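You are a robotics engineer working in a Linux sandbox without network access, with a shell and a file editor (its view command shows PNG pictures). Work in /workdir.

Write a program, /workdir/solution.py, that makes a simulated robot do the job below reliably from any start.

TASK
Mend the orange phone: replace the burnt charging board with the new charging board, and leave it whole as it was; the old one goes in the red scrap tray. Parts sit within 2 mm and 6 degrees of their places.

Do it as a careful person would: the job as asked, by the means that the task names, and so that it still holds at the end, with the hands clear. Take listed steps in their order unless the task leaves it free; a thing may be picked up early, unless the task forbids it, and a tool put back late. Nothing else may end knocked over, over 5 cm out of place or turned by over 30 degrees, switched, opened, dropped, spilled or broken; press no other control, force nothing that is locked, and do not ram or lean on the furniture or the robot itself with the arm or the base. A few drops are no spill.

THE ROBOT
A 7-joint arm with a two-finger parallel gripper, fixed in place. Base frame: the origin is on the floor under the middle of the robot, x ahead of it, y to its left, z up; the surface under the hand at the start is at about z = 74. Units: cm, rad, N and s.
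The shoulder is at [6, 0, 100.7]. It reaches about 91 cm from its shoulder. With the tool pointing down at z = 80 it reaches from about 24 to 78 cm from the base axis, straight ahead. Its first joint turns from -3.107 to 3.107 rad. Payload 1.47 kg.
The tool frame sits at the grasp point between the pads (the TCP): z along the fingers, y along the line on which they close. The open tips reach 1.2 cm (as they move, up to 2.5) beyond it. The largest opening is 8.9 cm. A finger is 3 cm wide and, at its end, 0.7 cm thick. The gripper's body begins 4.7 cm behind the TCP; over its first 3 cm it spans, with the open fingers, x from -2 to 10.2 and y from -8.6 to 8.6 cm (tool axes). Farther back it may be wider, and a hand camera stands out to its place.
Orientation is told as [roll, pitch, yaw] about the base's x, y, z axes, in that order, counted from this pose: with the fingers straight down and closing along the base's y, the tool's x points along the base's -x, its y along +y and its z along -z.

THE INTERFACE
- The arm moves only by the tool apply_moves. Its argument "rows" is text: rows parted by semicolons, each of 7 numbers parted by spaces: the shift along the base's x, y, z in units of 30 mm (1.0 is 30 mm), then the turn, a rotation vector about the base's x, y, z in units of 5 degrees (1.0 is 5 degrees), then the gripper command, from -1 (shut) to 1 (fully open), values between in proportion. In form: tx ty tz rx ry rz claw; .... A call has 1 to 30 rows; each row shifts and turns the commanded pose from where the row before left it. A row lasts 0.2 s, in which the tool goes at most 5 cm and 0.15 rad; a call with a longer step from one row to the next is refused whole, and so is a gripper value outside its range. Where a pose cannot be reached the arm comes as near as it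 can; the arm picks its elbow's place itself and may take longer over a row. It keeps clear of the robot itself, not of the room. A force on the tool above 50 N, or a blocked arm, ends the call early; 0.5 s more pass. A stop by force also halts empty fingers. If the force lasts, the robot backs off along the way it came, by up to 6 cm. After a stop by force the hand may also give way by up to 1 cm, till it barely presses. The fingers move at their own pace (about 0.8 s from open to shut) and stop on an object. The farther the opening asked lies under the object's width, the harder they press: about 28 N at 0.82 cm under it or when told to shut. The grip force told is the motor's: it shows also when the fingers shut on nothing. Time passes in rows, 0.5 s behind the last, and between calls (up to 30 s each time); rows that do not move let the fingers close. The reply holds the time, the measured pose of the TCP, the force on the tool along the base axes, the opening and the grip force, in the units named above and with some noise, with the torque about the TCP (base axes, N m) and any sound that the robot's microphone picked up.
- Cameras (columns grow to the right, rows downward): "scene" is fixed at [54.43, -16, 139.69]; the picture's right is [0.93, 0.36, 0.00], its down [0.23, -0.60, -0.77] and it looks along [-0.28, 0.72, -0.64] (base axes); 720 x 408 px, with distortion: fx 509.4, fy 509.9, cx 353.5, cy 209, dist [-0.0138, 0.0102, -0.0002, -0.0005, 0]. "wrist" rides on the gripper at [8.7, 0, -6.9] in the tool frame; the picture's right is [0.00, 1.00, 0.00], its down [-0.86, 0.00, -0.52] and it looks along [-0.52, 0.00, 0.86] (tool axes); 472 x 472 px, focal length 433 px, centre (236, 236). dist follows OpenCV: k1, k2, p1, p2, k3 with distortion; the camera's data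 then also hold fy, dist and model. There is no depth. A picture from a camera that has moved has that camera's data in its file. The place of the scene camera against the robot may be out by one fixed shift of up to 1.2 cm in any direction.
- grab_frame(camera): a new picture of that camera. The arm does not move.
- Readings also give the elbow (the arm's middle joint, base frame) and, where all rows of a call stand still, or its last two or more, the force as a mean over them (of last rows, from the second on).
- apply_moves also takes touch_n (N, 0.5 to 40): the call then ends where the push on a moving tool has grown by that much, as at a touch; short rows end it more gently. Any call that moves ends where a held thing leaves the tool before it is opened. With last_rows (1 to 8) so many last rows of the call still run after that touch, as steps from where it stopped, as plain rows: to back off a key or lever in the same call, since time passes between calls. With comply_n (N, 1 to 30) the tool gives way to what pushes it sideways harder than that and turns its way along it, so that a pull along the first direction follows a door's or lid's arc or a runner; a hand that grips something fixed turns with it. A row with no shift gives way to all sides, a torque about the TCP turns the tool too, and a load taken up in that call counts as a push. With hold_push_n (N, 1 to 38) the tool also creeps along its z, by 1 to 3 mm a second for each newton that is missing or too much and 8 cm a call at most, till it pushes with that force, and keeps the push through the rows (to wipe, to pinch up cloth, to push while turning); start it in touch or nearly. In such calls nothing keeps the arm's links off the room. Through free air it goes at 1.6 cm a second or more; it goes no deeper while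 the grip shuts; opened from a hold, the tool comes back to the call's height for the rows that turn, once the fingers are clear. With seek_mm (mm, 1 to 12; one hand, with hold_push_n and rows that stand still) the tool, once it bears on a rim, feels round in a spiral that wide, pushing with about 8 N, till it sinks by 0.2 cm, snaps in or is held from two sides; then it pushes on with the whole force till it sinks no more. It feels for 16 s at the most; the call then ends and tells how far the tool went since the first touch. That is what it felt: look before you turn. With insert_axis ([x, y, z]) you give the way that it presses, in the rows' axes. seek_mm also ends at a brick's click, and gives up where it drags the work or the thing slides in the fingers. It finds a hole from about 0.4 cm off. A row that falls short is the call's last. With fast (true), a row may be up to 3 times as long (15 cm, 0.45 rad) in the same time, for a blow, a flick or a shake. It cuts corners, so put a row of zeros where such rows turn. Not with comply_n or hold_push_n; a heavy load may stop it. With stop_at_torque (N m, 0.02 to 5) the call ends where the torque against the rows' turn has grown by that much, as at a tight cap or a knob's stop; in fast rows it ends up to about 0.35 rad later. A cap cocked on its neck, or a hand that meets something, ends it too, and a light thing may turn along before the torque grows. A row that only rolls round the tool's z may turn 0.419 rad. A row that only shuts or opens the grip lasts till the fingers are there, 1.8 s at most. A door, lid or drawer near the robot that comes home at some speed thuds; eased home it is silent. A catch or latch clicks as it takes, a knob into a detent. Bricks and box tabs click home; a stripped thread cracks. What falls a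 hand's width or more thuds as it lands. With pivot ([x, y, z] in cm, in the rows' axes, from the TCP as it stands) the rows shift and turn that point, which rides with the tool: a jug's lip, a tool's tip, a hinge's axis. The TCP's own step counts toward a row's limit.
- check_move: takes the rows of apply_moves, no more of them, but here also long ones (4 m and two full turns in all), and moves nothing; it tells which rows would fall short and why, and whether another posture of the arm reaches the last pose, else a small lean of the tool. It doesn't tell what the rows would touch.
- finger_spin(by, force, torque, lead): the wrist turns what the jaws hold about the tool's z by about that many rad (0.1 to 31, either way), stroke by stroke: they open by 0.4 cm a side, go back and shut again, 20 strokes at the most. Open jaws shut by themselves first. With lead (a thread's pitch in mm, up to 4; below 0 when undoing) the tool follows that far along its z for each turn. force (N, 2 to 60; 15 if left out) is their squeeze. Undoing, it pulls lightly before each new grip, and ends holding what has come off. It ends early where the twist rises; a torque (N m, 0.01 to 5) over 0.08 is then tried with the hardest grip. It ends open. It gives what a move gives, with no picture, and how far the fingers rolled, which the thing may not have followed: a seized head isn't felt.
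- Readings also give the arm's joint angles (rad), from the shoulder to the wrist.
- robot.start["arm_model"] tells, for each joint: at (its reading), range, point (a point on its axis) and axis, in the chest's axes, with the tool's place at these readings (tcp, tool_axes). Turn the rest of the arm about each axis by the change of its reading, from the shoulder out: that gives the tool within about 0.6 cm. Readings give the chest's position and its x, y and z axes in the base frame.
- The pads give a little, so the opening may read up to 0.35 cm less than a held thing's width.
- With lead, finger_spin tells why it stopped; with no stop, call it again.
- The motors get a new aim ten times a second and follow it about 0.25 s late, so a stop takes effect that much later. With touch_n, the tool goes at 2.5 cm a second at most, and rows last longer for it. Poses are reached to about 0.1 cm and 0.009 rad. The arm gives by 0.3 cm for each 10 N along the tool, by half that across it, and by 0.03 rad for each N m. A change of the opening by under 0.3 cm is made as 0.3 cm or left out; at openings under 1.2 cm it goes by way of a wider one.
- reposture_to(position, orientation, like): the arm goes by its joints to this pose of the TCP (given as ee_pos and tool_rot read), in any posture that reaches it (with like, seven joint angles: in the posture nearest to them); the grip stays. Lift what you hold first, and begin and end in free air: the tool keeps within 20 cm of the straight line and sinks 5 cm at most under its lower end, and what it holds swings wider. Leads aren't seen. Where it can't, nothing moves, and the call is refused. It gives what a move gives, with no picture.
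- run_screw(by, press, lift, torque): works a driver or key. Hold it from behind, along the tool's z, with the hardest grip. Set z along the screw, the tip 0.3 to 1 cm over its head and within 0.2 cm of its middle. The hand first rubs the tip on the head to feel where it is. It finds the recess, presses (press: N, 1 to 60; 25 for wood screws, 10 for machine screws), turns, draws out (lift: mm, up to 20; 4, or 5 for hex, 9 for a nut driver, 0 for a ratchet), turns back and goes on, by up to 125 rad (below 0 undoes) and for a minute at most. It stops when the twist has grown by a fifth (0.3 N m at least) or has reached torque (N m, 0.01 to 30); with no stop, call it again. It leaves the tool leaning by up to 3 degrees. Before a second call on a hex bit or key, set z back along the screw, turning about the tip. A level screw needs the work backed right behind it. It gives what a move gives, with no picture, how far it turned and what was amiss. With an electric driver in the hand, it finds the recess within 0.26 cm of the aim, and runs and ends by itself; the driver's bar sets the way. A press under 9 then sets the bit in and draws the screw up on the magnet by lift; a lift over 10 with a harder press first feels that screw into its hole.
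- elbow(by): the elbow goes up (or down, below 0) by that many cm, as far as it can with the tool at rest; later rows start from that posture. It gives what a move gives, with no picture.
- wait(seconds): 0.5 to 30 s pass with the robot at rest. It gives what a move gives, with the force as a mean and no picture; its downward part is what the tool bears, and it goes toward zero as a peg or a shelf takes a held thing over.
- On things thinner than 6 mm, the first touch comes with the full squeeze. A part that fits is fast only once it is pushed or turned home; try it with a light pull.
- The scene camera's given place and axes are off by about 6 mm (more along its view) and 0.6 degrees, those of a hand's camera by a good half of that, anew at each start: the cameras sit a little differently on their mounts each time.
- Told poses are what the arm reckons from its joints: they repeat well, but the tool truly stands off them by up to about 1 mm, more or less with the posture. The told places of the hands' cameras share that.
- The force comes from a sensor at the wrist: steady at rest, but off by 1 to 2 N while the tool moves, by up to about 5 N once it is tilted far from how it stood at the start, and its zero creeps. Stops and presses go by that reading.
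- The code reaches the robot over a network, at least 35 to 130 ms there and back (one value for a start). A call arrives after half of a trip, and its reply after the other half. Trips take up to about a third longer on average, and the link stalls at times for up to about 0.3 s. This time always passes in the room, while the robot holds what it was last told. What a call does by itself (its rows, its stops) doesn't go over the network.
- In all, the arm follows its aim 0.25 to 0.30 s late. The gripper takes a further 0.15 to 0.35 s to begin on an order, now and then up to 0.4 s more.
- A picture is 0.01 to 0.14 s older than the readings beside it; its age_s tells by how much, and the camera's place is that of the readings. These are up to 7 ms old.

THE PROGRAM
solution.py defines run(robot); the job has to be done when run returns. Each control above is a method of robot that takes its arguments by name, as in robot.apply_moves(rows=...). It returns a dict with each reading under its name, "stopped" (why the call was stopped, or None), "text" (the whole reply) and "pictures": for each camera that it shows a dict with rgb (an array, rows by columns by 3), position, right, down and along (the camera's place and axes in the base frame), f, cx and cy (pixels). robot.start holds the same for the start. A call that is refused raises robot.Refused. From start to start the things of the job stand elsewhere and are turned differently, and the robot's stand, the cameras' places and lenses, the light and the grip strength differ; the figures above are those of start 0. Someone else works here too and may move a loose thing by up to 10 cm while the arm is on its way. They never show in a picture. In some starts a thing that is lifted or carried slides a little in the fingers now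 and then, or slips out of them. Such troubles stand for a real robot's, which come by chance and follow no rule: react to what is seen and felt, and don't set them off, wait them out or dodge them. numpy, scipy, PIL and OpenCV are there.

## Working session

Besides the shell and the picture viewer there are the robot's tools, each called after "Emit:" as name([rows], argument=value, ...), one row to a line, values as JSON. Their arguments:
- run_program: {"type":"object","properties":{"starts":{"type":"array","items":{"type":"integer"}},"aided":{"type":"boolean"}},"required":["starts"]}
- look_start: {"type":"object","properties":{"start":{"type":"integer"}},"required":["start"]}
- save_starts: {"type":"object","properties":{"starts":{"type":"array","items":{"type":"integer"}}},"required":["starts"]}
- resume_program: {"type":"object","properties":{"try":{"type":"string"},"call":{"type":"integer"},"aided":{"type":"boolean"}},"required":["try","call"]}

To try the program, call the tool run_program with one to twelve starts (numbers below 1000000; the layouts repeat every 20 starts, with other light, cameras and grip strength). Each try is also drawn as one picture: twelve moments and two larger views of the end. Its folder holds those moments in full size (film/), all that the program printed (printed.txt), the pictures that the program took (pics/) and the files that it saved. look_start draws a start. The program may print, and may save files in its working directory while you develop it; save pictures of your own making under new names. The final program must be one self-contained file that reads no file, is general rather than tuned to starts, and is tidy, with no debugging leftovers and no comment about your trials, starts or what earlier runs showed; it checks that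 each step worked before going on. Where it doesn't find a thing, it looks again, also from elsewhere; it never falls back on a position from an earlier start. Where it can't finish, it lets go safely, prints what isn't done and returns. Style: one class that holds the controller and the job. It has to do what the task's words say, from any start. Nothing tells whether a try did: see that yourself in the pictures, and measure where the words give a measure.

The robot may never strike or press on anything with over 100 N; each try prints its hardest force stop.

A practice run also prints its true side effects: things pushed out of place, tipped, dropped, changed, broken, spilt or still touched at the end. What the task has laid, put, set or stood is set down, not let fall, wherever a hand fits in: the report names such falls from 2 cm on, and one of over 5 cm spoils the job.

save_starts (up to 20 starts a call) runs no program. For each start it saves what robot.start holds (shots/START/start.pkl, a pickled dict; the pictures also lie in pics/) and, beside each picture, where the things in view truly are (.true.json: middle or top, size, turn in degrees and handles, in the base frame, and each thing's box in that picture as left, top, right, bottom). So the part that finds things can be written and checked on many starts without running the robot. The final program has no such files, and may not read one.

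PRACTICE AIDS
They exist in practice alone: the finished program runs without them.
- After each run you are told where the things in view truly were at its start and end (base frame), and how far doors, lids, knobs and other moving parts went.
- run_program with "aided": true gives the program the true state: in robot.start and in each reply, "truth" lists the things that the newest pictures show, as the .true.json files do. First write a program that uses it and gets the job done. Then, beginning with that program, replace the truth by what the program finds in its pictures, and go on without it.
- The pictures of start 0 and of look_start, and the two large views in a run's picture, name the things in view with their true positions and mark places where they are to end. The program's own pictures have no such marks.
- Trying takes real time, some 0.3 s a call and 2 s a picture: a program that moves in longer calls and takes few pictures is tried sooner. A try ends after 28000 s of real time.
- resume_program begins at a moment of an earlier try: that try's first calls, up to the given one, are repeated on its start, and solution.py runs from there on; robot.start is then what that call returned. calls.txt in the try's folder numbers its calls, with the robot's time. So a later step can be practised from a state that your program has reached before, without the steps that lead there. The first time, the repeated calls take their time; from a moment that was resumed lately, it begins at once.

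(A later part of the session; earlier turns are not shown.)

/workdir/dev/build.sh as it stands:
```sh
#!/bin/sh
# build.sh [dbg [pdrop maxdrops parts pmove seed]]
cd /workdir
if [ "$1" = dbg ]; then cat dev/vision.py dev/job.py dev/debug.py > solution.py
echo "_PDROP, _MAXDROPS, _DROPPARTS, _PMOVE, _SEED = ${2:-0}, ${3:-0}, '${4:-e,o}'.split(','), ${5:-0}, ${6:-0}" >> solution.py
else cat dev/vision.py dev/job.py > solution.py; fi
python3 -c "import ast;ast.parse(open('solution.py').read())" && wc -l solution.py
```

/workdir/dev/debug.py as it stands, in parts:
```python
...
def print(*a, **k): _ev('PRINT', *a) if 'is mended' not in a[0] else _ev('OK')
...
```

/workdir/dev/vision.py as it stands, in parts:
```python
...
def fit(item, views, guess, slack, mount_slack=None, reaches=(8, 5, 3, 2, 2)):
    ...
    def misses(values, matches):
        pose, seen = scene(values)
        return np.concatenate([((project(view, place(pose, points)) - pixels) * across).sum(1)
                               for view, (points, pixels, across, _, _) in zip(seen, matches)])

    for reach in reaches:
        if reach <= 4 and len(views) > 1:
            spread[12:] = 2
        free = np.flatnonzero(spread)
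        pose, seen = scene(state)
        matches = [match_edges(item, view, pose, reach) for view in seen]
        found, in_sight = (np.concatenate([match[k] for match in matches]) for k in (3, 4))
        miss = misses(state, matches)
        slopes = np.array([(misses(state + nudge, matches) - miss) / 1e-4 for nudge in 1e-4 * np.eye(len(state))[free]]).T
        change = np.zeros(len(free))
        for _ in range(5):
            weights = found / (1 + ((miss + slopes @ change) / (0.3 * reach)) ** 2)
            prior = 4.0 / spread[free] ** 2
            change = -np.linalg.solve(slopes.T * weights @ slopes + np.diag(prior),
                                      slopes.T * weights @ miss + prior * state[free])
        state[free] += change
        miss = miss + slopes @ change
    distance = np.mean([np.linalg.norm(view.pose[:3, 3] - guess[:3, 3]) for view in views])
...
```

```bash
cd /workdir && sed -n 1,330p dev/job.py
```

```text
# ---------------------------------------------------------------- the job

# Heights over the table.
TRAY_FLOOR = 0.4
REST_TOP = 1.1
PIN_TOP = 3.3
OPEN_PHONE_TOP = 3.45
EMPTY_HEIGHT = 5.5

# Where a part sits in the jig's frame, how much wider than the part the fingers come down,
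# and the height of the fingertips over its underside in the grip.
Handling = namedtuple("Handling", "seat margin bite")
HANDLING = {
    COVER.name: Handling(pose_of(0, 0, 2.55), 1.6, 0.15),
    FRAME.name: Handling(pose_of(-0.05, 0, 2.55), 1.4, 0.13),
    SPEAKER.name: Handling(pose_of(-4.65, 0, 2.97), 1.0, -0.08),
    BURNT.name: Handling(pose_of(-4.67, 0, 2.65), 0.8, -0.06),
    BOARD.name: Handling(pose_of(-4.67, 0, 2.65), 0.8, -0.06),
}

# Where the search for the tray and for the new board begins, in the jig's frame.
FIRST_LOOKS = {TRAY.name: pose_of(2, 24), BOARD.name: pose_of(-4, -13, REST_TOP)}
# Further places to look from (x, y, yaw), counted from where a search begins.
LOOKOUTS = ((0, 0, 0), (0, 0, 1.3), (0, 0, -1.3), (-10, 0, 0), (0, 13, 0), (0, -13, 0), (-10, 13, 0), (-10, -13, 0),
            (-4, 26, 0), (-4, -26, 0), (-4, 39, 0), (-4, -39, 0))
# Shifts at which a small part is tried on its pins, one after the other.
PIN_SEARCH = ((0, 0), (-0.08, 0), (0.08, 0), (0, -0.08), (0, 0.08), (-0.1, -0.1), (-0.1, 0.1), (-0.17, 0), (0.17, 0))

WIDE = 8.9
SQUEEZE = 0.9
PRESS_LIMIT = 40

# A way to grip a part: the hand's pose, the width between the pads, the hand's turn against
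# the part, and whether the part can go into the phone in this grip.
Grasp = namedtuple("Grasp", "pose width turn square")


class Trouble(Exception):
    """A step can't be finished."""


class Lost(Trouble):
    """A thing is nowhere to be seen."""


class Slipped(Exception):
    """The part is no longer in the fingers."""


class PhoneMender:
    """Moves the arm and does the job. The hand's frame is at the TCP, x towards its camera and z up."""

    def __init__(self, robot):
        self.robot = robot
        self.reading = robot.start
        self.aim = self.hand()
        self.opening = WIDE
        self.mount = np.eye(4)
        self.table = 74.0
        self.jig = None
        self.places = {}
        self.held = None
        self.grip = None
        self.snapped = False
        self.finished = set()

    # ------------------------------------------------------------ arm

    def hand(self):
        pose = pose_of(*self.reading["ee_pos"])
        pose[:3, :3] = Rotation.from_euler("xyz", self.reading["tool_rot"]).as_matrix() * (-1, -1, 1)
        return pose

    def wrist_angle(self, goal):
        """The last joint's angle at a pose, not yet brought into one turn."""
        swing = wrap(np.arctan2(goal[1, 3], goal[0, 3]) - np.arctan2(self.aim[1, 3], self.aim[0, 3]))
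        return self.reading["joint angles"][6] + swing - wrap(yaw_of(goal) - yaw_of(self.aim))

    def awkwardness(self, pose):
        """Zero where the wrist can take a pose and the hand stays clear of the leaflet behind the jig."""
        outline = place(np.linalg.inv(self.jig) @ pose, [(10.2, 0, 5), (0, 8.6, 5), (0, -8.6, 5)])
        near_leaflet = (outline[:, 0] - 8.5 - 0.5 * outline[:, 2]).max()
        return 100 * max(0, abs(wrap(self.wrist_angle(pose))) - 2.85) + max(0, near_leaflet)

    def facing(self, pose):
        """The pose, or the same turned half round if that is less awkward."""
        return min((pose, pose @ pose_of(rz=np.pi)), key=self.awkwardness)

    def path_to(self, goal, step):
        """Poses along the straight way to a goal; the hand turns the way round that the wrist allows."""
        start = self.aim
        wrist = self.wrist_angle(goal)
        turn = wrap(yaw_of(goal) - yaw_of(start)) + wrist - wrap(wrist)
        lean = offset(level(start), start)[3:], offset(level(goal), goal)[3:]
        shift = goal[:3, 3] - start[:3, 3]
        swing = abs(turn) + np.linalg.norm(lean[1] - lean[0])
        count = int(np.ceil(max(np.linalg.norm(shift) / step, swing / 0.13, 1)))
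        return [pose_of(*(start[:3, 3] + share * shift), rz=yaw_of(start) + share * turn)
                @ pose_of(0, 0, 0, *(lean[0] + share * (lean[1] - lean[0])))
                for share in np.arange(1, count + 1) / count]

    def follow(self, path, **options):
        """Runs through poses, a row for each. Tells whether the move was stopped."""
        for first in range(0, len(path), 30):
            poses = [self.aim] + path[first:first + 30]
            rows = []
            for before, after in zip(poses, poses[1:]):
                turn = Rotation.from_matrix(after[:3, :3] @ before[:3, :3].T).as_rotvec(degrees=True)
                row = (*(after[:3, 3] - before[:3, 3]) / 3, *turn / 5, 2 * self.opening / WIDE - 1)
                rows.append(" ".join(f"{value:.5f}" for value in row))
            self.reading = self.robot.apply_moves(rows=";".join(rows), **options)
            self.aim = self.nearest_on(poses) if self.reading["stopped"] else poses[-1]
            self.snapped |= "snap" in str(self.reading.get("heard"))
            if self.held and self.reading["grip_width"] < self.opening + SQUEEZE / 2:
                raise Slipped
            if self.reading["stopped"]:
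                return True
        return False

    def nearest_on(self, poses):
        """The pose on a path at which the hand has stopped."""
        hand = self.hand()
        steps = [before @ pose_of(*share * offset(before, after))
                 for before, after in zip(poses, poses[1:]) for share in np.linspace(0, 1, 11)]
        return min(steps, key=lambda pose: np.linalg.norm(offset(pose, hand) * (1, 1, 1, 10, 10, 10)))

    def move(self, goal, step=3.0, **options):
        return self.follow(self.path_to(goal, step), **options)

    def set_fingers(self, opening):
        self.opening = opening
        self.follow([self.aim])

    def lowest(self, pose):
        """The height of the lowest corner of the fingers, or of what they hold, with the hand at a pose."""
        side = self.opening / 2 + 1
        corners = box(pose, (-1.5, 1.5), (-side, side), [-tip_reach(self.opening + SQUEEZE if self.held else 2)])
        if self.held:
            corners = np.r_[corners, underside(self.held, pose @ self.grip)]
        return corners[:, 2].min()

    def overhead(self, pose):
        """The pose, raised where need be to pass over the phone and all that lies about it."""
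        height = OPEN_PHONE_TOP + self.held.height if self.held else EMPTY_HEIGHT
        return raised(pose, max(0, self.table + height - self.lowest(pose)))

    def travel(self, goal):
        """Goes to a pose, or to the place overhead if the pose is down among the things."""
        for corner in (self.overhead(self.aim), self.overhead(goal)):
            if np.abs(offset(self.aim, corner)).max() > 0.01 and self.move(corner, 2.0 if self.held else 3.0):
                raise Trouble("the arm was stopped on its way: " + self.reading["stopped"])

    def descend(self, goal, touch=3.0):
        """Goes down to a pose, slowly at the end. Tells whether it touched something on the way."""
        if self.aim[2, 3] - goal[2, 3] > 1.3 and self.move(raised(goal, 0.9), 0.3, touch_n=touch + 1):
            return True
        return self.move(goal, 0.1, touch_n=touch)

    def settle(self, goal, sideways, height=0.1):
        """Comes down on a pose close by, again and again, till the joints' play leaves the hand right on it."""
        if np.abs(offset(self.aim, goal)).max() > 0.001:
            self.move(goal)
        limits = np.array([sideways, sideways, height, 0.009, 0.009, 0.009])
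        for _ in range(12):
            miss = offset(self.hand(), goal)
            if (np.abs(miss) <= limits).all() or self.reading["contact_force"][2] > 2:
                break
            gain = np.where(np.abs(miss) > (0.15, 0.15, 0.15, 0.012, 0.012, 0.012), 0.8, 0.4)
            better = self.aim @ pose_of(*gain * miss)
            self.follow([raised(better, 0.3), better])
        self.aim = goal

    def feel_top(self, part, pose):
        """Lowers the fingertips onto a part, and tells how much higher it is than it would be at a pose."""
        self.opening = min(part.width - 0.7, 3.9)
        goal = raised(pose, part.height + tip_reach(self.opening))
        self.travel(goal)
        if not (self.move(raised(goal, 0.7), 0.3, touch_n=3) or self.move(raised(goal, -1), 0.1, touch_n=2)):
            raise Trouble(f"the {part.name} can't be felt where it was seen")
        return self.reading["ee_pos"][2] - goal[2, 3]

    def press(self):
        """Pushes down step by step, giving way sideways, till clips snap or the push is of no use."""
        height = self.reading["ee_pos"][2]
        for _ in range(20):
            force = np.array(self.reading["contact_force"])
            if self.snapped or force[2] > PRESS_LIMIT or self.reading["ee_pos"][2] < height - 0.4:
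                break
            self.move(pose_of(*(0.04 * force[:2]), -0.15) @ self.aim)
        self.move(self.hand())

    # ------------------------------------------------------------ eyes

    def look(self):
        view = view_of(self.robot.grab_frame(camera="wrist")["pictures"]["wrist"])
        return without_fingers(view._replace(pose=view.pose @ self.mount), self.hand(), self.reading["grip_width"])

    def look_from(self, pose):
        self.travel(self.aim)
        self.opening = WIDE
        self.travel(pose)
        return self.look()

    def spot_phone(self, view):
        """The jig's pose if the picture shows the orange phone in it, else None."""
        fits = []
        for spot in blobs(view, ORANGE, self.table + PHONE.height):
            if np.hypot(*spot[:2]) < 85:
                for cover in search(COVER, view, [spot - (0, 0, COVER.height)], 4, UPRIGHT)[:1]:
                    fits.append(fit(PHONE, [view], raised(cover.pose, -2.55), UPRIGHT))
        jig, quality = best_of(fits)
        if quality < GOOD:
            return None
        return level(min((jig, jig @ pose_of(rz=np.pi)), key=lambda pose: orange_at_lens(view, pose)), self.table)

    def phone_views(self, home):
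        """Pictures that may show the phone: the scene's, then both cameras' with the arm swung about."""
        yield view_of(self.robot.start["pictures"]["scene"])
        for swing in (0, 0.3, 0.6, -0.3, -0.6, -0.9):
            yield self.look_from(pose_of(rz=swing) @ home)
            yield view_of(self.robot.grab_frame(camera="scene")["pictures"]["scene"])

    def survey(self):
        """Finds the jig, the table's height and the hand camera's error on its mount."""
        home = raised(self.aim, max(0, self.table + 31 - self.aim[2, 3]))
        self.travel(home)
        for view in self.phone_views(home):
            jig = self.spot_phone(view)
            if jig is None:
                continue
            self.travel(level(jig @ pose_of(-2), home[2, 3]))
            jig = self.spot_phone(self.look_from(jig @ pose_of(0, 0, 22)))
            if jig is not None and self.measure_jig(jig):
                return
            self.travel(level(self.aim, home[2, 3]))
        raise Trouble("the orange phone can't be found")

    def measure_jig(self, jig):
        views = [self.look_from(jig @ pose_of(x, y, z, rz=yaw))
                 for x, y, z, yaw in ((4, 0, 20, 0), (0, 5, 15, 1.3), (0, -5, 15, -1.3), (-3, 0, 12, 0))]
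        self.table += self.feel_top(PHONE, jig)
        found, mount = fit(PHONE, views, level(jig, self.table), FLAT, MOUNT_SLACK, FAR_REACHES)
        if found.quality < GOOD:
            return False
        self.jig, self.mount = level(found.pose, self.table), self.mount @ mount
        self.places = {part.name: self.seat(part) for part in (COVER, FRAME, SPEAKER, BURNT)}
        return True

    def seat(self, part):
        return self.jig @ HANDLING[part.name].seat

    def is_seated(self, part, lying):
        return (np.abs(offset(self.seat(part), lying)) < (0.3, 0.3, 0.5, 0.1, 0.3, 0.1)).all()

    def sightings(self, item):
        """Where a thing may be: where it was last, then whatever looks like it from further up."""
        if item.name in self.places:
            yield self.places[item.name]
        last = self.places.get(item.name, self.jig @ FIRST_LOOKS.get(item.name, np.eye(4)))
        centre = pose_of(*last[:2, 3], self.table, rz=yaw_of(self.jig))
        heights, slack = ((0,), FLAT) if item is TRAY else ((0.2, 1.3, 2.7), LOOSE)
        for x, y, yaw in LOOKOUTS:
            over = self.facing(centre @ pose_of(x, y, 17, rz=yaw)) @ pose_of(2)
            if not 30 < np.hypot(*over[:2, 3]) < 74 or self.awkwardness(over) > 1:
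                continue
            view = self.look_from(over)
            spots = [np.r_[place(over, (-3, 0, 0))[:2], self.table + height] for height in heights]
            fits = search(item, view, spots, 11, slack)
            if item.name in BACKS and best_of(fits).quality < 0.7:
                fits = search(BACKS[item.name], view, spots, 11, slack)[:1] + fits
            yield from (found.pose for found in fits[:3] if found.quality >= 0.4)

    def measure(self, item, guess):
        """The side that a thing shows and its pose, from close views of a guess; None if it isn't there."""
        over = self.facing(raised(level(guess), item.height + 7.5))
        turn = np.sign(wrap(self.wrist_angle(over)))
        views = [self.look_from(over @ pose_of(rz=turn))]
        for yaw in (0, 1.7 * turn):
            views.append(self.look_from(over @ pose_of(rz=yaw)))
            seen = recognise(item, views, guess)
            if seen:
                break
        else:
            return None
        side, pose = seen
        if item is not TRAY and np.ptp(underside(item, pose)[:, 2]) > 0.45:
            return side, pose
        floors = [self.table] + ([] if item is TRAY else [self.table + REST_TOP, self.seat(item)[2, 3]])
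        floor = next((height for height in floors if abs(height - pose[2, 3]) < 0.3), None)
        return side, level(fit(side, views[1:2], level(pose, floor), FLAT, reaches=FAR_REACHES[3:]).pose, floor)

    def locate(self, item):
        """Finds a thing. The loudspeaker, alike at both ends, is taken to point the way it last did."""
        for guess in self.sightings(item):
            seen = self.measure(item, guess)
            if seen:
                side, pose = seen
                if item is SPEAKER and pose[:3, 0] @ self.places[item.name][:3, 0] < 0:
                    pose = pose @ pose_of(rz=np.pi)
                self.places[item.name] = pose
                return side, pose
        raise Lost(f"the {item.name} can't be found")

    def free_spot(self, part, yaw, near):
        """The bare piece of table nearest to a pose with room for a part and the fingers, turned against the jig."""
        cell, half = 0.25, 16
        for side, gap in ((10, 2), (-10, 2), (10, 0.5), (-10, 0.5)):
            room = np.array([part.width + HANDLING[part.name].margin + 1, max(part.length, 3)]) + gap
            plane = self.jig @ pose_of(-6, side, rz=yaw)
            taken = clutter(self.look_from(self.jig @ pose_of(0, side, 27)), plane, half, cell)
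            rows, columns = np.nonzero(cv2.dilate(taken, np.ones((room / cell).astype(int)), borderValue=1) == 0)
            spots = place(plane, np.c_[columns * cell - half, rows * cell - half, np.zeros(len(rows))])
            depth = place(np.linalg.inv(self.jig), spots)[:, 0]
            spots = spots[(depth <= -1) & (depth >= -16)]
            if len(spots):
                return pose_of(*spots[np.argmin(np.linalg.norm(spots - near[:3, 3], axis=1))], rz=yaw_of(plane))
        raise Trouble(f"there is no room to lay down the {part.name}")

    def check_grip(self):
        """Measures how the held part lies in the hand. Tells whether it is seen there, and about level."""
        view, expected = self.look(), self.hand() @ self.grip
        found = best_of(fit(self.held, [view], expected, (0.5, 0.1, 0.5, 0, 0.1, 0.03), reaches=reaches)
                        for reaches in (FAR_REACHES, FAR_REACHES[3:]))
        if found.quality >= GOOD:
            self.grip = np.linalg.inv(self.hand()) @ found.pose
        return found.quality >= GOOD and tilt_of(self.grip) < 0.12

    # ------------------------------------------------------------ handling
```

```bash
cd /workdir && sed -n 331,720p dev/job.py
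```

```text
    def grasps(self, part, lying, deeper):
        """The ways to grip a part as it lies, the best first. The hand leans only as far as it has to."""
        bite = HANDLING[part.name].bite - deeper
        if part.name in BACKS and not self.is_seated(part, lying):
            bite -= 0.12
        ranked = []
        for turn, length, width in ((0, part.length, part.width), (np.pi / 2, part.width, part.length)):
            for shift in np.array([0, -1, 1]) * (length / 4 + 0.6):
                base = lying @ pose_of(rz=turn) @ pose_of(shift)
                lean = np.arcsin(base[2, 1])
                base = pose_of(*base[:3, 3], rz=np.arctan2(-base[0, 1], base[1, 1])) @ pose_of(rx=lean)
                pose = self.facing(base @ pose_of(z=bite + tip_reach(width)))
                if width < WIDE - 2 and abs(lean) < 0.5 and self.awkwardness(pose) < 0.5:
                    miss = offset(lying, pose)
                    square = shift == 0 and np.linalg.norm(miss[3:]) < 0.06
                    grasp = Grasp(pose, width, wrap(yaw_of(pose) - yaw_of(lying)), square)
                    ranked.append((10 * abs(lean) + 0.3 * abs(shift) + 0.1 * turn, grasp))
        return [grasp for _, grasp in sorted(ranked, key=lambda pair: pair[0])]

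    def straddle(self, part, lying, grasp):
        """Brings the open fingers down on both sides of a part. Tells whether they got low enough."""
        self.opening = grasp.width + HANDLING[part.name].margin
        slope = np.abs(grasp.pose[:3, 2] @ lying[:3, :2]).max()
        hover = grasp.pose @ pose_of(z=part.height + 0.4 + 1.5 * slope)
        self.travel(hover)
        if self.descend(hover):
            return False
        self.settle(hover, 0.1)
        goal = grasp.pose
        if self.descend(goal):
            tips = self.hand() @ pose_of(z=-tip_reach(self.opening))
            if offset(lying, tips)[2] > 0.55 * part.height + slope:
                return False
            goal = goal @ pose_of(z=offset(goal, tips)[2] + tip_reach(grasp.width) - 0.06)
        self.settle(goal, 0.08, 0.05)
        return True

    def lift(self, part, lying):
        """Draws the gripped part out of its seat, slowly, and up to the height at which it is carried."""
        self.held, self.grip, self.snapped = part, np.linalg.inv(self.hand()) @ lying, False
        self.move(self.overhead(self.aim @ pose_of(z=1)), 0.3)
        for _ in range(5):
            if self.reading["contact_force"][2] > -6:
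                return
            self.move(raised(self.aim, 0.2))
        raise Trouble(f"the {part.name} doesn't come off")

    def withdraw(self, opening):
        self.set_fingers(opening)
        self.move(self.overhead(self.aim @ pose_of(z=1)), 1.0)

    def let_go(self):
        """Notes where the held part is, opens the fingers and takes them away."""
        part, self.held = self.held, None
        self.places[part.name] = self.hand() @ self.grip
        self.withdraw(self.opening + SQUEEZE + HANDLING[part.name].margin)

    def set_down(self, *spots):
        """Lays the held part on the first of these spots that is free, with the hand turned as the spot is."""
        for spot in spots:
            goal = level(spot) @ pose_of(*-self.grip[:2, 3])
            goal = raised(goal, spot[2, 3] - underside(self.held, goal @ self.grip)[:, 2].min())
            self.travel(goal)
            touched = self.descend(raised(goal, -0.5))
            if touched and (self.hand()[2, 3] < goal[2, 3] + 1.0 or spot is spots[-1]):
                return self.let_go()
        raise Trouble(f"nothing bears the {self.held.name}")

    def line_up(self, pose):
        """Brings the held part exactly to a pose just above its seat. Tells whether the grip allows that."""
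        self.travel(pose @ np.linalg.inv(self.grip))
        if not self.check_grip():
            return False
        goal = pose @ np.linalg.inv(self.grip)
        self.travel(goal)
        if self.descend(goal):
            return False
        self.settle(goal, 0.03)
        return True

    def push_clear(self, part, lying, attempt):
        """Pushes a part along one of its axes with the shut fingers, at first towards the table before the jig."""
        way = place(self.jig, (-12, 8 * np.sign(offset(self.jig, lying)[1]), 0)) - lying[:3, 3]
        sides = [(level(lying) @ pose_of(rz=quarter * np.pi / 2), size)
                 for quarter, size in enumerate(2 * (part.length, part.width))]
        ahead, size = sorted(sides, key=lambda side: -way @ side[0][:3, 0])[attempt % 4]
        self.opening = 1.3
        behind = ahead @ pose_of(-size / 2 - 2.4)
        behind[2, 3] = underside(part, lying)[:, 2].min() + 0.1 + tip_reach(self.opening)
        behind = min((behind @ pose_of(rz=yaw) for yaw in (0, 0.5, -0.5, np.pi)), key=self.awkwardness)
        self.travel(behind)
        if self.descend(behind):
            self.move(raised(self.hand(), 0.2))
        stroke = np.clip(way @ ahead[:3, 0], 3, part.length / 2 + 3)
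        self.move(pose_of(*stroke * ahead[:3, 0]) @ self.aim, 0.3, touch_n=6)
        self.places[part.name] = level(pose_of(*(stroke - 0.5) * ahead[:3, 0]) @ lying, self.table)
        self.withdraw(self.opening)

    def turn_over(self, part, spare):
        """Turns a small part that lies upside down: stands it on its long edge, then tips it over.

        It is taken by its ends with the corners of the fingers, the hand leaning far back.
        """
        self.set_down(spare)
        lying = level(self.places[part.name], self.table)
        if abs(offset(lying, self.aim)[5]) > np.pi / 2:
            lying = lying @ pose_of(rz=np.pi)
        back, forward = (lying @ pose_of(0.25 - part.length / 2, ry=pitch) @ pose_of(1.5, 0, tip_reach(part.width))
                         for pitch in (-1.17, 0.42))
        self.travel(back)
        self.descend(back)
        self.set_fingers(part.width - SQUEEZE)
        self.lift(part, lying)
        self.travel(forward)
        self.descend(raised(forward, 1.0))
        self.held = None
        self.withdraw(part.width + 1)
        self.opening = 2.0
        behind = lying @ pose_of(-3.3, 0, 1.0 + tip_reach(self.opening))
        self.travel(behind)
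        self.descend(behind)
        self.move(behind @ pose_of(2.4), 0.15, touch_n=5)
        self.places[part.name] = lying @ pose_of(0.5)

    def bring(self, part, has_arrived, deliver):
        """Looks at a part and takes it on towards its place, again and again till it is there.

        Where a grasp fails, the next is tried, and where none is left the part is pushed clear;
        in its seat a part is only gripped square, higher or deeper. One that can't be gripped
        square is laid on the table first.
        """
        tried_at = np.full(3, np.inf)
        for _ in range(30):
            side, lying = self.locate(part)
            overturned = side is not part and part is not BURNT
            if not overturned and has_arrived(part, lying):
                return
            if np.linalg.norm(lying[:3, 3] - tried_at) > 0.6:
                tries, pushes, deeper = 0, 0, 0.0
            elif not self.is_seated(part, lying):
                tries += 1
            tried_at = lying[:3, 3]
            grasps = self.grasps(part, lying, deeper)
            if tries >= len(grasps):
                self.push_clear(part, lying, pushes)
                pushes += 1
                continue
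            grasp = grasps[tries]
            if overturned and grasp.square:
                spare = self.free_spot(part, np.pi / 2, self.jig @ pose_of(-15))
            elif grasp.square and self.is_on_table(part, lying):
                spare = lying
            else:
                spare = self.free_spot(part, -grasp.turn / 2, self.seat(part)) @ pose_of(rz=grasp.turn)
            if not self.straddle(part, lying, grasp):
                self.withdraw(self.opening)
                continue
            self.set_fingers(grasp.width - SQUEEZE)
            excess = self.reading["grip_width"] - grasp.width
            if abs(excess) > 0.2:
                deeper -= 0.08 * np.sign(excess)
                self.withdraw(grasp.width + HANDLING[part.name].margin)
                continue
            tried_at = np.full(3, np.inf)
            try:
                self.lift(side, lying)
                if not grasp.square:
                    self.set_down(spare)
                elif overturned:
                    self.turn_over(part, spare)
                else:
                    deliver(part, spare)
            except Slipped:
                self.let_go()
        raise Trouble(f"the {part.name} doesn't get to its place")

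    # ------------------------------------------------------------ steps

    def is_on_table(self, part, lying):
        return underside(part, lying)[:, 2].max() < self.table + 0.2

    def lay_aside(self, part, spare):
        self.set_down(spare)

    def is_in_tray(self, part, lying):
        x, y, z = np.abs(offset(self.locate(TRAY)[1], lying)[:3])
        return x < TRAY.length / 2 - 0.5 and y < TRAY.width / 2 - 0.5 and z < TRAY.height - 0.6

    def lay_in_tray(self, part, spare):
        self.set_down(self.facing(level(self.places[TRAY.name], self.table + TRAY_FLOOR)), spare)

    def gap_under(self, part, lying):
        """How far a part stands above its seat, by touch; infinite where it is seen to lie elsewhere."""
        return self.feel_top(part, self.seat(part)) if self.is_seated(part, lying) else np.inf

    def is_on_pins(self, part, lying):
        gap = self.gap_under(part, lying)
        if gap < -0.2:
            raise Trouble(f"something is missing under the {part.name}")
        return gap < 0.17

    def put_on_pins(self, part, spare):
        seat = self.seat(part)
        hover = self.table + PIN_TOP + 0.3 - seat[2, 3]
        for x, y in PIN_SEARCH:
            if not self.line_up(seat @ pose_of(x, y, hover)):
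                break
            self.descend(raised(self.aim, -hover - 0.15), touch=2)
            if (self.hand() @ self.grip)[2, 3] < self.table + PIN_TOP - 0.17:
                return self.let_go()
        self.set_down(spare)

    def is_clipped(self, part, lying):
        """Tells whether a part is home; one that only rests on its clips is pressed with the fingertips first."""
        gap = self.gap_under(part, lying)
        if 0.09 < gap < 0.5 and not self.snapped:
            self.press()
            gap = self.gap_under(part, lying)
        return gap <= (0.2 if self.snapped else 0.09)

    def clip_on(self, part, spare):
        seat = self.seat(part)
        if self.line_up(raised(seat, 1.3)):
            self.descend(raised(self.aim, -1.5), touch=5)
            if (self.hand() @ self.grip)[2, 3] < seat[2, 3] + 0.4:
                self.press()
                return self.let_go()
        self.set_down(spare)

    def stand_clear(self):
        """Sets down whatever is still held, right where the hand is, and lifts the hand away."""
        if self.held:
            with suppress(Slipped):
                self.descend(raised(self.aim, self.table - 0.5 - self.lowest(self.aim)))
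            self.let_go()
        self.move(raised(self.aim, max(1, self.table + 18 - self.aim[2, 3])))

    def work_through(self):
        """Opens the phone and builds it up again. Each step begins with a look whether it is needed."""
        if self.jig is None:
            self.survey()
        for part in (COVER, FRAME, SPEAKER, BURNT):
            self.finished.discard(part.name)
            try:
                if part is BURNT:
                    self.bring(part, self.is_in_tray, self.lay_in_tray)
                    self.finished.add(part.name)
                else:
                    self.bring(part, self.is_on_table, self.lay_aside)
            except Lost:
                if self.is_seated(part, self.places[part.name]):
                    raise
        for part in (BOARD, SPEAKER, FRAME, COVER):
            self.finished.discard(part.name)
            if part is FRAME or part is COVER:
                self.bring(part, self.is_clipped, self.clip_on)
            else:
                self.bring(part, self.is_on_pins, self.put_on_pins)
            self.finished.add(part.name)

    def mend(self):
        """Does the job; after trouble it begins once more from the top, as that may have undone an earlier step."""
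        for _ in range(2):
            try:
                self.work_through()
                break
            except (Trouble, self.robot.Refused) as trouble:
                print(f"Stopped: {trouble}.")
            finally:
                self.stand_clear()
        astray = [part.name for part in (BURNT, BOARD, SPEAKER, FRAME, COVER) if part.name not in self.finished]
        if astray:
            print(f"Not done; not known to be in place: {', '.join(astray)}.")
        else:
            print("The phone is mended; the burnt board is in the tray.")


def run(robot):
    PhoneMender(robot).mend()
```

```bash
cd /workdir && cat dev/debug.py && ls runs | tail -8 && cat dev/sheet.py
```

```text
# ======== practice harness
import pickle, sys, traceback, builtins
_log = open('log.txt', 'w')
_events = []
def _p(*a): builtins.print(*a, file=_log, flush=True)
def _ev(*a): _p('EVENT', *a); _events.append(' '.join(map(str, a)))
def print(*a, **k): _ev('PRINT', *a) if 'is mended' not in a[0] else _ev('OK')
_fit = fit
def _s(p):
    v = vector_of(p); return f"[{v[0]:.2f} {v[1]:.2f} {v[2]:.2f}] yaw {np.degrees(yaw_of(p)):.1f} tilt {np.degrees(np.arccos(np.clip(p[2,2],-1,1))):.1f}"
def _who(k=2):
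    f = sys._getframe(k); names = []
    while f and len(names) < 5:
        if f.f_code.co_name not in ('look', 'look_from', 'follow', 'move', '<listcomp>', '<genexpr>', 'persist', 'run', 'apply_moves', 'action', 'mend', '<lambda>', 'call', 'bring'): names.append(f.f_code.co_name)
        if f.f_code.co_name == 'mend': break
        f = f.f_back
    return '<'.join(names)
def fit(item, views, guess, slack, *a, **k):
    r = _fit(item, views, guess, slack, *a, **k)
    w = _who()
    if not w.startswith(('search', 'spot_phone')):
        F = r if isinstance(r, Fit) else r[0]
        _p(f"   fit {w} {item.name}{' (back)' if any(item is b for b in BACKS.values()) else ''}: {_s(F.pose)} q {F.quality:.2f}", '' if F is r else vector_of(r[1]).round(4))
    return r
class _Robot:
    def __init__(s, r): s.r = r; s.start = r.start; s.Refused = r.Refused; s.n = 0; s.job = None; s.prev = {}; s.inhand = None; s.last = r.start; s.open_from = None; s.truth = []
    def watch(s, o):
        j = s.job
        for t in o.get('truth') or []:
            if 'centre' not in t: continue
            key = (t['centre'], t['yaw'], t.get('tilt'))
            old = s.prev.get(t['name'])
            if old != key:
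                _p('        TRUE', t['name'], *key, t.get('foot_top_z'))
                held = j.held.name if j.held else 'nothing'
                if old and np.linalg.norm(np.subtract(old[0], key[0])) > 0.45 and held not in t['name'] and t['name'] not in s.touched and 'battery' not in t['name']:
                    _ev(s.n, 'MOVED', t['name'], old, '->', key)
                s.touched.discard(t['name'])
            s.prev[t['name']] = key
            if j.held and j.held.name in t['name']:
                rel = offset(j.hand(), pose_of(*t['centre'], rz=np.radians(t['yaw'])))
                rel = np.r_[rel[:3], t.get('tilt') or 0]
                if s.inhand is not None and (np.abs(rel - s.inhand) > (0.22, 0.25, 0.22, 3)).any(): _ev(s.n, 'SLID', t['name'], s.inhand.round(2), rel.round(2))
                s.inhand = rel
    touched = set()
    def __getattr__(s, name):
        def call(**k):
            s.n += 1; j = s.job
            if j.held: s.touched.add(('orange ' if 'cover' in j.held.name else '') + j.held.name)
            else: s.inhand = None
            if s.open_from:
                rows = k['rows'].split(';'); i, claw = s.open_from; s.open_from = None
                k['rows'] = ';'.join(r if n < i else ' '.join(r.split()[:6] + [str(claw)]) for n, r in enumerate(rows))
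            o = getattr(s.r, name)(**k)
            if name == 'grab_frame':
                P = dict(o['pictures'][k['camera']])
                P.update(truth=o.get('truth'), ee_pos=j.reading['ee_pos'], tool_rot=j.reading['tool_rot'], w=j.reading['grip_width'], who=_who(), mount=j.mount, jig=j.jig,
                         held=j.held.name if j.held else None, grip=j.grip, places=dict(j.places), camera=k['camera'], table=j.table)
                pickle.dump(P, open(f'p{s.n:03d}.pkl', 'wb'))
                _p(f"{s.n} PIC {_who()}")
                s.watch(o); s.truth = o.get('truth') or []
            else:
                w = _who(); s.last = o
                if o['stopped'] or o.get('heard') or not w.startswith('settle'):
                    _p(f"{s.n} t{o['clock']:.0f} {w} {o['ee_pos']} tip {o['ee_pos'][2] - tip_reach(o['grip_width']):.2f} F {o['contact_force']} w {o['grip_width']} ff {o['finger_force']} q7 {o['joint angles'][6]:.1f}",
                          o.get('heard') or '', ('TOUCH' if 'changed by as much' in o['stopped'] else o['stopped']) if o['stopped'] else '')
                if o['stopped'] and 'changed by as much' not in o['stopped']: _ev(s.n, 'STOP', w, j.held and j.held.name, o['ee_pos'], o['stopped'][:40])
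                if o.get('heard') and not any(x in str(o['heard']) for x in ('pop', 'snap')): _ev(s.n, 'HEARD', o['heard'])
            return o
        return call
_search, _has_colour = search, has_colour
def search(item, *a, **k):
    R = _search(item, *a, **k)
    if not _who().startswith('spot_phone'):
        for F in R[:3]: _p(f"   search {item.name}: {_s(F.pose)} q {F.quality:.2f}")
    return R
def has_colour(item, *a):
    q = _has_colour(item, *a)
    if not q and _who().startswith('recognise') and False: _ev('WRONG COLOUR', item.name)
    return q
class _Job(PhoneMender):
    drops = 0
    def survey(self):
        if not _STATE: return super().survey()
        self.mount, self.jig, self.table = np.array(_STATE['mount']), np.array(_STATE['jig']), _STATE['table']
        self.places = {k: np.array(v) for k, v in _STATE['places'].items()}
        self.aim = level(self.aim)
    def bring(self, *a):
        self.step = getattr(self, 'step', -1) + 1
        part, arrived, deliver = a; todo = [1] if self.step in _FLIP else []
        def flip(part, spare):
            if not todo: return deliver(part, spare)
            todo.pop(); self.turn_over(part, self.jig @ pose_of(-15.5, -5 * (part is BOARD), rz=np.pi / 2))
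        if not _STATE or _STATE['first'] <= self.step <= _STATE['last']: super().bring(part, arrived, flip)
    def follow(self, path, **o):
        if self.held and self.drops < _MAXDROPS and sys._getframe(2).f_code.co_name == 'travel' and 'turn_over' not in _who() and np.linalg.norm(path[-1][:2, 3] - self.aim[:2, 3]) > 3 \
                and any(p in self.held.name for p in _DROPPARTS) and _rng.random() < _PDROP:
            self.drops += 1
            path = self.path_to(path[-1], 1.2); k = int(_rng.integers(len(path)))
            if k > 24: super().follow(path[:k - 20]); path = path[k - 20:]; k = 20
            path = ([self.aim] + path + [path[-1]] * 3)[:k + 3]
            self.robot.open_from = (k, 2 * (self.opening + 2.2) / WIDE - 1)
            super().follow(path)
            _ev(self.robot.n, 'INJECT', self.held.name, offset(self.jig, self.aim)[:2].round(1))
            self.set_fingers(self.opening)
            _ev('not dropped?')
        return super().follow(path, **o)
    def lift(self, part, lying):
        self.lifts = getattr(self, 'lifts', '') + part.name[0].upper() if part.name[0] != 'b' else getattr(self, 'lifts', '') + part.name[:2]
        return super().lift(part, lying)
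    def straddle(self, part, lying, grasp):
        ok = super().straddle(part, lying, grasp); self.tries = getattr(self, 'tries', 0) + 1
        if not ok or not grasp.square: _ev(self.robot.n, 'GRASP', part.name, 'turn %.0f' % np.degrees(grasp.turn), 'shift %.1f' % offset(grasp.pose, lying)[0], 'lean %.0f' % np.degrees(tilt_of(grasp.pose)), 'ok' if ok else 'BLOCKED')
        return ok
    def feel_top(self, part, pose):
        g = super().feel_top(part, pose); _p('   FELT', part.name, round(g, 2)); self.felt = getattr(self, 'felt', []) + [round(float(g), 2)]; return g
    def locate(self, item):
        if item.name in self.places and self.places[item.name][2, 3] < self.table + 0.3 and _rng.random() < _PMOVE:
            a = _rng.uniform(0, 6.28); r = _rng.uniform(1, 10)
            self.places[item.name] = pose_of(r * np.cos(a), r * np.sin(a)) @ self.places[item.name]; _ev('FAKEMOVE', item.name, round(r, 1))
        side, pose = super().locate(item)
        if side is not item: _ev(self.robot.n, 'BACK', item.name, offset(self.jig, pose)[:3].round(1))
        for t in self.robot.truth:
            if item.name in t['name'] and 'centre' in t:
                c = place(pose, (0, 0, item.height / 2)); err = c - t['centre']; dy = np.degrees(wrap(2 * (yaw_of(pose) - np.radians(t['yaw'] + 90))) / 2)
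                _p(f"   LOCATED {item.name} rel {offset(self.jig, pose)[:3].round(2)} {_s(pose)} err {err.round(2)} dyaw {dy:.1f} true tilt {t.get('tilt')}")
                if np.abs(err).max() > 0.35: _ev(self.robot.n, 'MISLOCATED', item.name, err.round(2))
                if (t.get('tilt') or 0) > 3: _ev(self.robot.n, 'TILTED', item.name, t['tilt'], offset(self.jig, pose)[:3].round(1))
        return side, pose
    def push_clear(self, part, lying, turn):
        _ev(self.robot.n, 'PUSH', part.name, round(turn, 1)); return super().push_clear(part, lying, turn)
    def turn_over(self, part, spare):
        _ev(self.robot.n, 'TURN', part.name, offset(self.jig, spare)[:2].round(1)); return super().turn_over(part, spare)
def run(robot):
    global _rng
    _rng = np.random.default_rng(sum(int(np.asarray(p['rgb']).sum()) for k, p in robot.start['pictures'].items() if k == 'scene') + _SEED)
    r = _Robot(robot); r.job = _Job(r); r.watch(robot.start)
    try: r.job.mend()
    except Exception as e: traceback.print_exc(file=_log); _ev('EXC', repr(e))
    _log.flush()
    builtins.print(' | '.join(e[:150].replace(' charging board', '').replace('stopped in row', 'row').replace(': the held thing left', ' SLIP') for e in _events[:40]))
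    builtins.print('END', getattr(r.job, 'lifts', ''), 'tries', getattr(r.job, 'tries', 0), 'felt', getattr(r.job, 'felt', []))
_STATE = None
_FLIP = ()
034_start212
034_start213
034_start214
034_start215
034_start216
034_start217
035_start217
036_start217
"""sheet.py run first last [size cols]: contact sheet of a plain run's pictures"""
import sys,glob,cv2,numpy as np,os
r=sys.argv[1]; a,b=int(sys.argv[2]),int(sys.argv[3]); sz=int(sys.argv[4]) if len(sys.argv)>4 else 200; cols=int(sys.argv[5]) if len(sys.argv)>5 else 8
ims=[]
for f in sorted(glob.glob(f'runs/{r}/pics/*_wrist.png'),key=lambda f:int(os.path.basename(f).split('_')[0])):
    n=int(os.path.basename(f).split('_')[0])
    if a<=n<=b:
        im=cv2.resize(cv2.imread(f),(sz,sz),interpolation=cv2.INTER_AREA); cv2.putText(im,str(n),(4,14),0,0.5,(0,255,255),1); ims.append(im)
while len(ims)%cols: ims.append(ims[0]*0)
cv2.imwrite('pics/a.png',np.vstack([np.hstack(ims[i:i+cols]) for i in range(0,len(ims),cols)]))
```

```bash
cd /workdir && python3 - <<'E'
p='dev/vision.py'; s=open(p).read()
old="""        slopes = np.array([(misses(state + nudge, matches) - miss) / 1e-4 for nudge in 1e-4 * np.eye(len(state))[free]]).T
"""
new="""        nudges = 1e-4 * np.eye(len(state))[free]
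        slopes = np.array([misses(state + nudge, matches) - miss for nudge in nudges]).T / 1e-4
"""
assert old in s
open(p,'w').write(s.replace(old,new))
E
awk 'length>120{print FILENAME": "FNR": "length}' dev/vision.py dev/job.py
python3 - <<'E'
import ast,re
s=open('/workdir/dev/vision.py').read()+open('/workdir/dev/job.py').read()
t=ast.parse(s)
names=set()
for n in ast.walk(t):
    if isinstance(n,(ast.FunctionDef,ast.ClassDef)): names.add(n.name)
for n in t.body:
    if isinstance(n,ast.Assign):
        for x in n.targets:
            if isinstance(x,ast.Name): names.add(x.id)
for n in sorted(names):
    if len(re.findall(r'\b'+n+r'\b',s))<2: print('unused',n)
E
cp dev/job.py dev/job_v5.py; cp dev/vision.py dev/vision_v5.py; dev/build.sh
```

```text
unused __init__
unused run
1022 solution.py
```

Emit:
run_program(starts=[500000,500001,500002,500003,500004,500005,500006,500007,500008,500009,500010,500011], aided=false)

```text
start 500000: the program ran to its end; ended at 399 s after 264 calls; force stops 0; side effects: none; picture: runs/037_start500000/film.png
truly, at the start (base frame, cm): new charging board middle [54.0, 29.5, 75.3], turned 39.0 degrees; orange back cover middle [41.0, 39.6, 77.1], turned -45.0 degrees; mend scrap top [25.1, 61.9, 74.4], turned -42.0 degrees; red scrap tray middle [25.1, 61.9, 75.2], turned -42.0 degrees; phone leaflet middle [54.8, 56.6, 87.3], turned -48.0 degrees
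truly, at the end (base frame, cm): inner frame middle [41.0, 39.6, 77.0], turned -45.0 degrees; orange back cover middle [41.0, 39.6, 77.1], turned -45.0 degrees; burnt charging board middle [25.1, 61.9, 74.6], turned 138.0 degrees; mend scrap top [25.1, 61.9, 74.4], turned -42.0 degrees; phone leaflet middle [54.8, 56.6, 87.3], turned -48.0 degrees; ribbed parts rest middle [57.8, 24.8, 74.5], turned -51.0 degrees; red scrap tray middle [25.1, 61.9, 75.2], turned -42.0 degrees
The phone is mended; the burnt board is in the tray.

start 500001: the program ran to its end; ended at 482 s after 311 calls; force stops 0; side effects: none; picture: runs/037_start500001/film.png
truly, at the start (base frame, cm): new charging board middle [44.1, -5.6, 75.3], turned 19.0 degrees; orange back cover middle [47.0, 4.0, 77.1], turned -90.0 degrees; mend scrap top [51.5, 31.0, 74.4], turned -87.0 degrees; ribbed parts rest middle [46.1, -11.3, 74.5], turned -71.0 degrees; phone leaflet middle [70.7, 2.0, 87.3], turned -93.0 degrees
truly, at the end (base frame, cm): inner frame middle [47.0, 4.0, 77.0], turned -90.0 degrees; orange back cover middle [47.0, 4.0, 77.1], turned -90.0 degrees; burnt charging board middle [51.4, 31.1, 74.6], turned 93.0 degrees; mend scrap top [51.5, 31.0, 74.4], turned -87.0 degrees; ribbed parts rest middle [46.1, -11.3, 74.5], turned -71.0 degrees; phone leaflet middle [70.7, 2.0, 87.3], turned -93.0 degrees; red scrap tray middle [51.5, 31.0, 75.2], turned -87.0 degrees
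The phone is mended; the burnt board is in the tray.

start 500002: the program ran to its end; ended at 392 s after 261 calls; force stops 0; side effects: none; picture: runs/037_start500002/film.png
truly, at the start (base frame, cm): new charging board middle [38.3, 26.9, 75.3], turned 14.0 degrees; orange back cover middle [37.5, 43.1, 77.1], turned -45.0 degrees; mend scrap top [21.6, 65.4, 74.4], turned -42.0 degrees; ribbed parts rest middle [39.8, 21.0, 74.5], turned -76.0 degrees; red scrap tray middle [21.6, 65.4, 75.2], turned -42.0 degrees
truly, at the end (base frame, cm): inner frame middle [37.5, 43.1, 77.0], turned -45.0 degrees; orange back cover middle [37.5, 43.1, 77.1], turned -45.0 degrees; phone leaflet middle [47.0, 64.7, 87.3], turned -42.0 degrees; ribbed parts rest middle [39.8, 21.0, 74.5], turned -76.0 degrees
The phone is mended; the burnt board is in the tray.

start 500003: the program ran to its end; ended at 399 s after 260 calls; force stops 0; side effects: none; picture: runs/037_start500003/film.png
truly, at the start (base frame, cm): new charging board middle [33.0, 26.8, 75.3], turned 54.0 degrees; orange back cover middle [30.4, 43.1, 77.1], turned -45.0 degrees; mend scrap top [14.5, 65.4, 74.4], turned -42.0 degrees; ribbed parts rest middle [37.9, 23.3, 74.5], turned -36.0 degrees; phone leaflet middle [45.0, 59.1, 87.3], turned -47.0 degrees
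truly, at the end (base frame, cm): inner frame middle [30.4, 43.1, 77.0], turned -45.0 degrees; orange back cover middle [30.4, 43.1, 77.1], turned -45.0 degrees; burnt charging board middle [14.4, 65.6, 74.6], turned 138.0 degrees; mend scrap top [14.5, 65.4, 74.4], turned -42.0 degrees; phone leaflet middle [45.0, 59.1, 87.3], turned -47.0 degrees; ribbed parts rest middle [37.9, 23.3, 74.5], turned -36.0 degrees; red scrap tray middle [14.5, 65.4, 75.2], turned -42.0 degrees
The phone is mended; the burnt board is in the tray.

start 500004: the program ran to its end; ended at 420 s after 278 calls; force stops 0; side effects: none; picture: runs/037_start500004/film.png
truly, at the start (base frame, cm): new charging board middle [34.3, 23.6, 75.3], turned 28.0 degrees; inner frame middle [33.9, 39.6, 77.0], turned -45.0 degrees; orange back cover middle [33.9, 39.6, 77.1], turned -45.0 degrees; mend scrap top [18.0, 61.9, 74.4], turned -42.0 degrees; ribbed parts rest middle [37.1, 18.3, 74.5], turned -62.0 degrees; phone leaflet middle [49.8, 54.0, 87.3], turned -45.0 degrees; red scrap tray middle [18.0, 61.9, 75.2], turned -42.0 degrees
truly, at the end (base frame, cm): inner frame middle [33.9, 39.6, 77.0], turned -45.0 degrees; orange back cover middle [33.9, 39.6, 77.1], turned -45.0 degrees; burnt charging board middle [18.1, 62.0, 74.6], turned 138.0 degrees; mend scrap top [18.0, 61.9, 74.4], turned -42.0 degrees; phone leaflet middle [49.8, 54.0, 87.3], turned -45.0 degrees; ribbed parts rest middle [37.1, 18.3, 74.5], turned -62.0 degrees; red scrap tray middle [18.0, 61.9, 75.2], turned -42.0 degrees
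The phone is mended; the burnt board is in the tray.

start 500005: the program ran to its end; ended at 393 s after 259 calls; force stops 0; side effects: none; picture: runs/037_start500005/film.png
truly, at the start (base frame, cm): new charging board middle [46.3, 22.3, 75.3], turned 43.0 degrees; orange back cover middle [41.0, 32.5, 77.1], turned -45.0 degrees; ribbed parts rest middle [50.4, 18.0, 74.5], turned -47.0 degrees
truly, at the end (base frame, cm): inner frame middle [41.0, 32.5, 77.0], turned -45.0 degrees; orange back cover middle [41.0, 32.5, 77.1], turned -45.0 degrees; burnt charging board middle [25.1, 54.7, 74.6], turned 138.0 degrees; mend scrap top [25.1, 54.8, 74.4], turned -42.0 degrees; phone leaflet middle [60.3, 44.1, 87.3], turned -36.0 degrees; ribbed parts rest middle [50.4, 18.0, 74.5], turned -47.0 degrees; red scrap tray middle [25.1, 54.8, 75.2], turned -42.0 degrees
The phone is mended; the burnt board is in the tray.

start 500006: the program ran to its end; ended at 409 s after 255 calls; force stops 0; side effects: none; picture: runs/037_start500006/film.png
truly, at the start (base frame, cm): new charging board middle [44.4, -6.9, 75.3], turned -1.0 degrees; orange back cover middle [47.0, 9.0, 77.1], turned -90.0 degrees; mend scrap top [51.5, 36.0, 74.4], turned -87.0 degrees; ribbed parts rest middle [44.3, -12.9, 74.5], turned -91.0 degrees; phone leaflet middle [65.1, 1.0, 87.3], turned -91.0 degrees
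truly, at the end (base frame, cm): inner frame middle [47.0, 9.0, 77.0], turned -90.0 degrees; orange back cover middle [47.0, 9.0, 77.1], turned -90.0 degrees; burnt charging board middle [51.5, 36.0, 74.6], turned 93.0 degrees; mend scrap top [51.5, 36.0, 74.4], turned -87.0 degrees; phone leaflet middle [65.1, 1.0, 87.3], turned -91.0 degrees; ribbed parts rest middle [44.3, -12.9, 74.5], turned -91.0 degrees; red scrap tray middle [51.5, 36.0, 75.2], turned -87.0 degrees
The phone is mended; the burnt board is in the tray.

start 500007: the program ran to its end; ended at 408 s after 269 calls; force stops 0; side effects: none; picture: runs/037_start500007/film.png
truly, at the start (base frame, cm): new charging board middle [43.4, 1.2, 75.3], turned 39.0 degrees; orange back cover middle [47.0, 14.0, 77.1], turned -90.0 degrees; mend scrap top [51.5, 41.0, 74.4], turned -87.0 degrees; red scrap tray middle [51.5, 41.0, 75.2], turned -87.0 degrees
truly, at the end (base frame, cm): inner frame middle [47.0, 14.0, 77.0], turned -90.0 degrees; orange back cover middle [47.0, 14.0, 77.1], turned -90.0 degrees; burnt charging board middle [51.3, 41.0, 74.6], turned 93.0 degrees; mend scrap top [51.5, 41.0, 74.4], turned -87.0 degrees; ribbed parts rest middle [47.2, -3.5, 74.5], turned -51.0 degrees; phone leaflet middle [70.5, 11.9, 87.3], turned -94.0 degrees; red scrap tray middle [51.5, 41.0, 75.2], turned -87.0 degrees
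The phone is mended; the burnt board is in the tray.

start 500008: the program ran to its end; ended at 400 s after 262 calls; force stops 0; side effects: none; picture: runs/037_start500008/film.png
truly, at the start (base frame, cm): new charging board middle [46.7, 14.7, 75.3], turned 59.0 degrees; orange back cover middle [41.0, 32.5, 77.1], turned -45.0 degrees; mend scrap top [25.1, 54.8, 74.4], turned -42.0 degrees; red scrap tray middle [25.1, 54.8, 75.2], turned -42.0 degrees
truly, at the end (base frame, cm): inner frame middle [41.0, 32.5, 77.0], turned -45.0 degrees; orange back cover middle [41.0, 32.5, 77.1], turned -45.0 degrees; phone leaflet middle [59.9, 44.4, 87.3], turned -51.0 degrees; ribbed parts rest middle [51.9, 11.6, 74.5], turned -31.0 degrees; red scrap tray middle [25.1, 54.8, 75.2], turned -42.0 degrees
The phone is mended; the burnt board is in the tray.

start 500009: the program ran to its end; ended at 637 s after 406 calls; force stops 0; side effects: none; picture: runs/037_start500009/film.png
truly, at the start (base frame, cm): new charging board middle [45.2, 37.8, 75.3], turned 64.0 degrees; orange back cover middle [33.9, 46.7, 77.1], turned -45.0 degrees; mend scrap top [18.0, 68.9, 74.4], turned -42.0 degrees; red scrap tray middle [18.0, 68.9, 75.2], turned -42.0 degrees
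truly, at the end (base frame, cm): inner frame middle [33.9, 46.7, 77.0], turned -45.0 degrees; orange back cover middle [33.9, 46.7, 77.1], turned -45.0 degrees; burnt charging board middle [18.1, 68.9, 74.6], turned 138.0 degrees; mend scrap top [18.0, 68.9, 74.4], turned -42.0 degrees; phone leaflet middle [46.3, 67.2, 87.3], turned -50.0 degrees; ribbed parts rest middle [50.6, 35.2, 74.5], turned -26.0 degrees; red scrap tray middle [18.0, 68.9, 75.2], turned -42.0 degrees
The phone is mended; the burnt board is in the tray.

start 500010: the program ran to its end; ended at 396 s after 259 calls; force stops 0; side effects: none; picture: runs/037_start500010/film.png
truly, at the start (base frame, cm): new charging board middle [35.4, 25.6, 75.3], turned 30.0 degrees; inner frame middle [33.9, 39.6, 77.0], turned -45.0 degrees; orange back cover middle [33.9, 39.6, 77.1], turned -45.0 degrees; mend scrap top [18.0, 61.9, 74.4], turned -42.0 degrees; red scrap tray middle [18.0, 61.9, 75.2], turned -42.0 degrees; ribbed parts rest middle [38.4, 20.4, 74.5], turned -60.0 degrees; phone leaflet middle [49.8, 57.1, 87.3], turned -44.0 degrees
truly, at the end (base frame, cm): inner frame middle [33.9, 39.6, 77.0], turned -45.0 degrees; orange back cover middle [33.9, 39.6, 77.1], turned -45.0 degrees; phone leaflet middle [49.8, 57.1, 87.3], turned -44.0 degrees; ribbed parts rest middle [38.4, 20.4, 74.5], turned -60.0 degrees; red scrap tray middle [18.0, 61.9, 75.2], turned -42.0 degrees
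The phone is mended; the burnt board is in the tray.

start 500011: the program ran to its end; ended at 395 s after 257 calls; force stops 0; side effects: none; picture: runs/037_start500011/film.png
truly, at the start (base frame, cm): new charging board middle [48.0, 24.2, 75.3], turned 61.0 degrees; inner frame middle [41.0, 32.5, 77.0], turned -45.0 degrees; orange back cover middle [41.0, 32.5, 77.1], turned -45.0 degrees; mend scrap top [25.1, 54.8, 74.4], turned -42.0 degrees; ribbed parts rest middle [53.3, 21.3, 74.5], turned -29.0 degrees; phone leaflet middle [54.9, 53.3, 87.3], turned -47.0 degrees; red scrap tray middle [25.1, 54.8, 75.2], turned -42.0 degrees
truly, at the end (base frame, cm): inner frame middle [41.0, 32.5, 77.0], turned -45.0 degrees; orange back cover middle [41.0, 32.5, 77.1], turned -45.0 degrees; burnt charging board middle [25.0, 54.7, 74.6], turned 138.0 degrees; mend scrap top [25.1, 54.8, 74.4], turned -42.0 degrees; ribbed parts rest middle [53.3, 21.3, 74.5], turned -29.0 degrees; phone leaflet middle [54.9, 53.3, 87.3], turned -47.0 degrees; red scrap tray middle [25.1, 54.8, 75.2], turned -42.0 degrees
The phone is mended; the burnt board is in the tray.
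```

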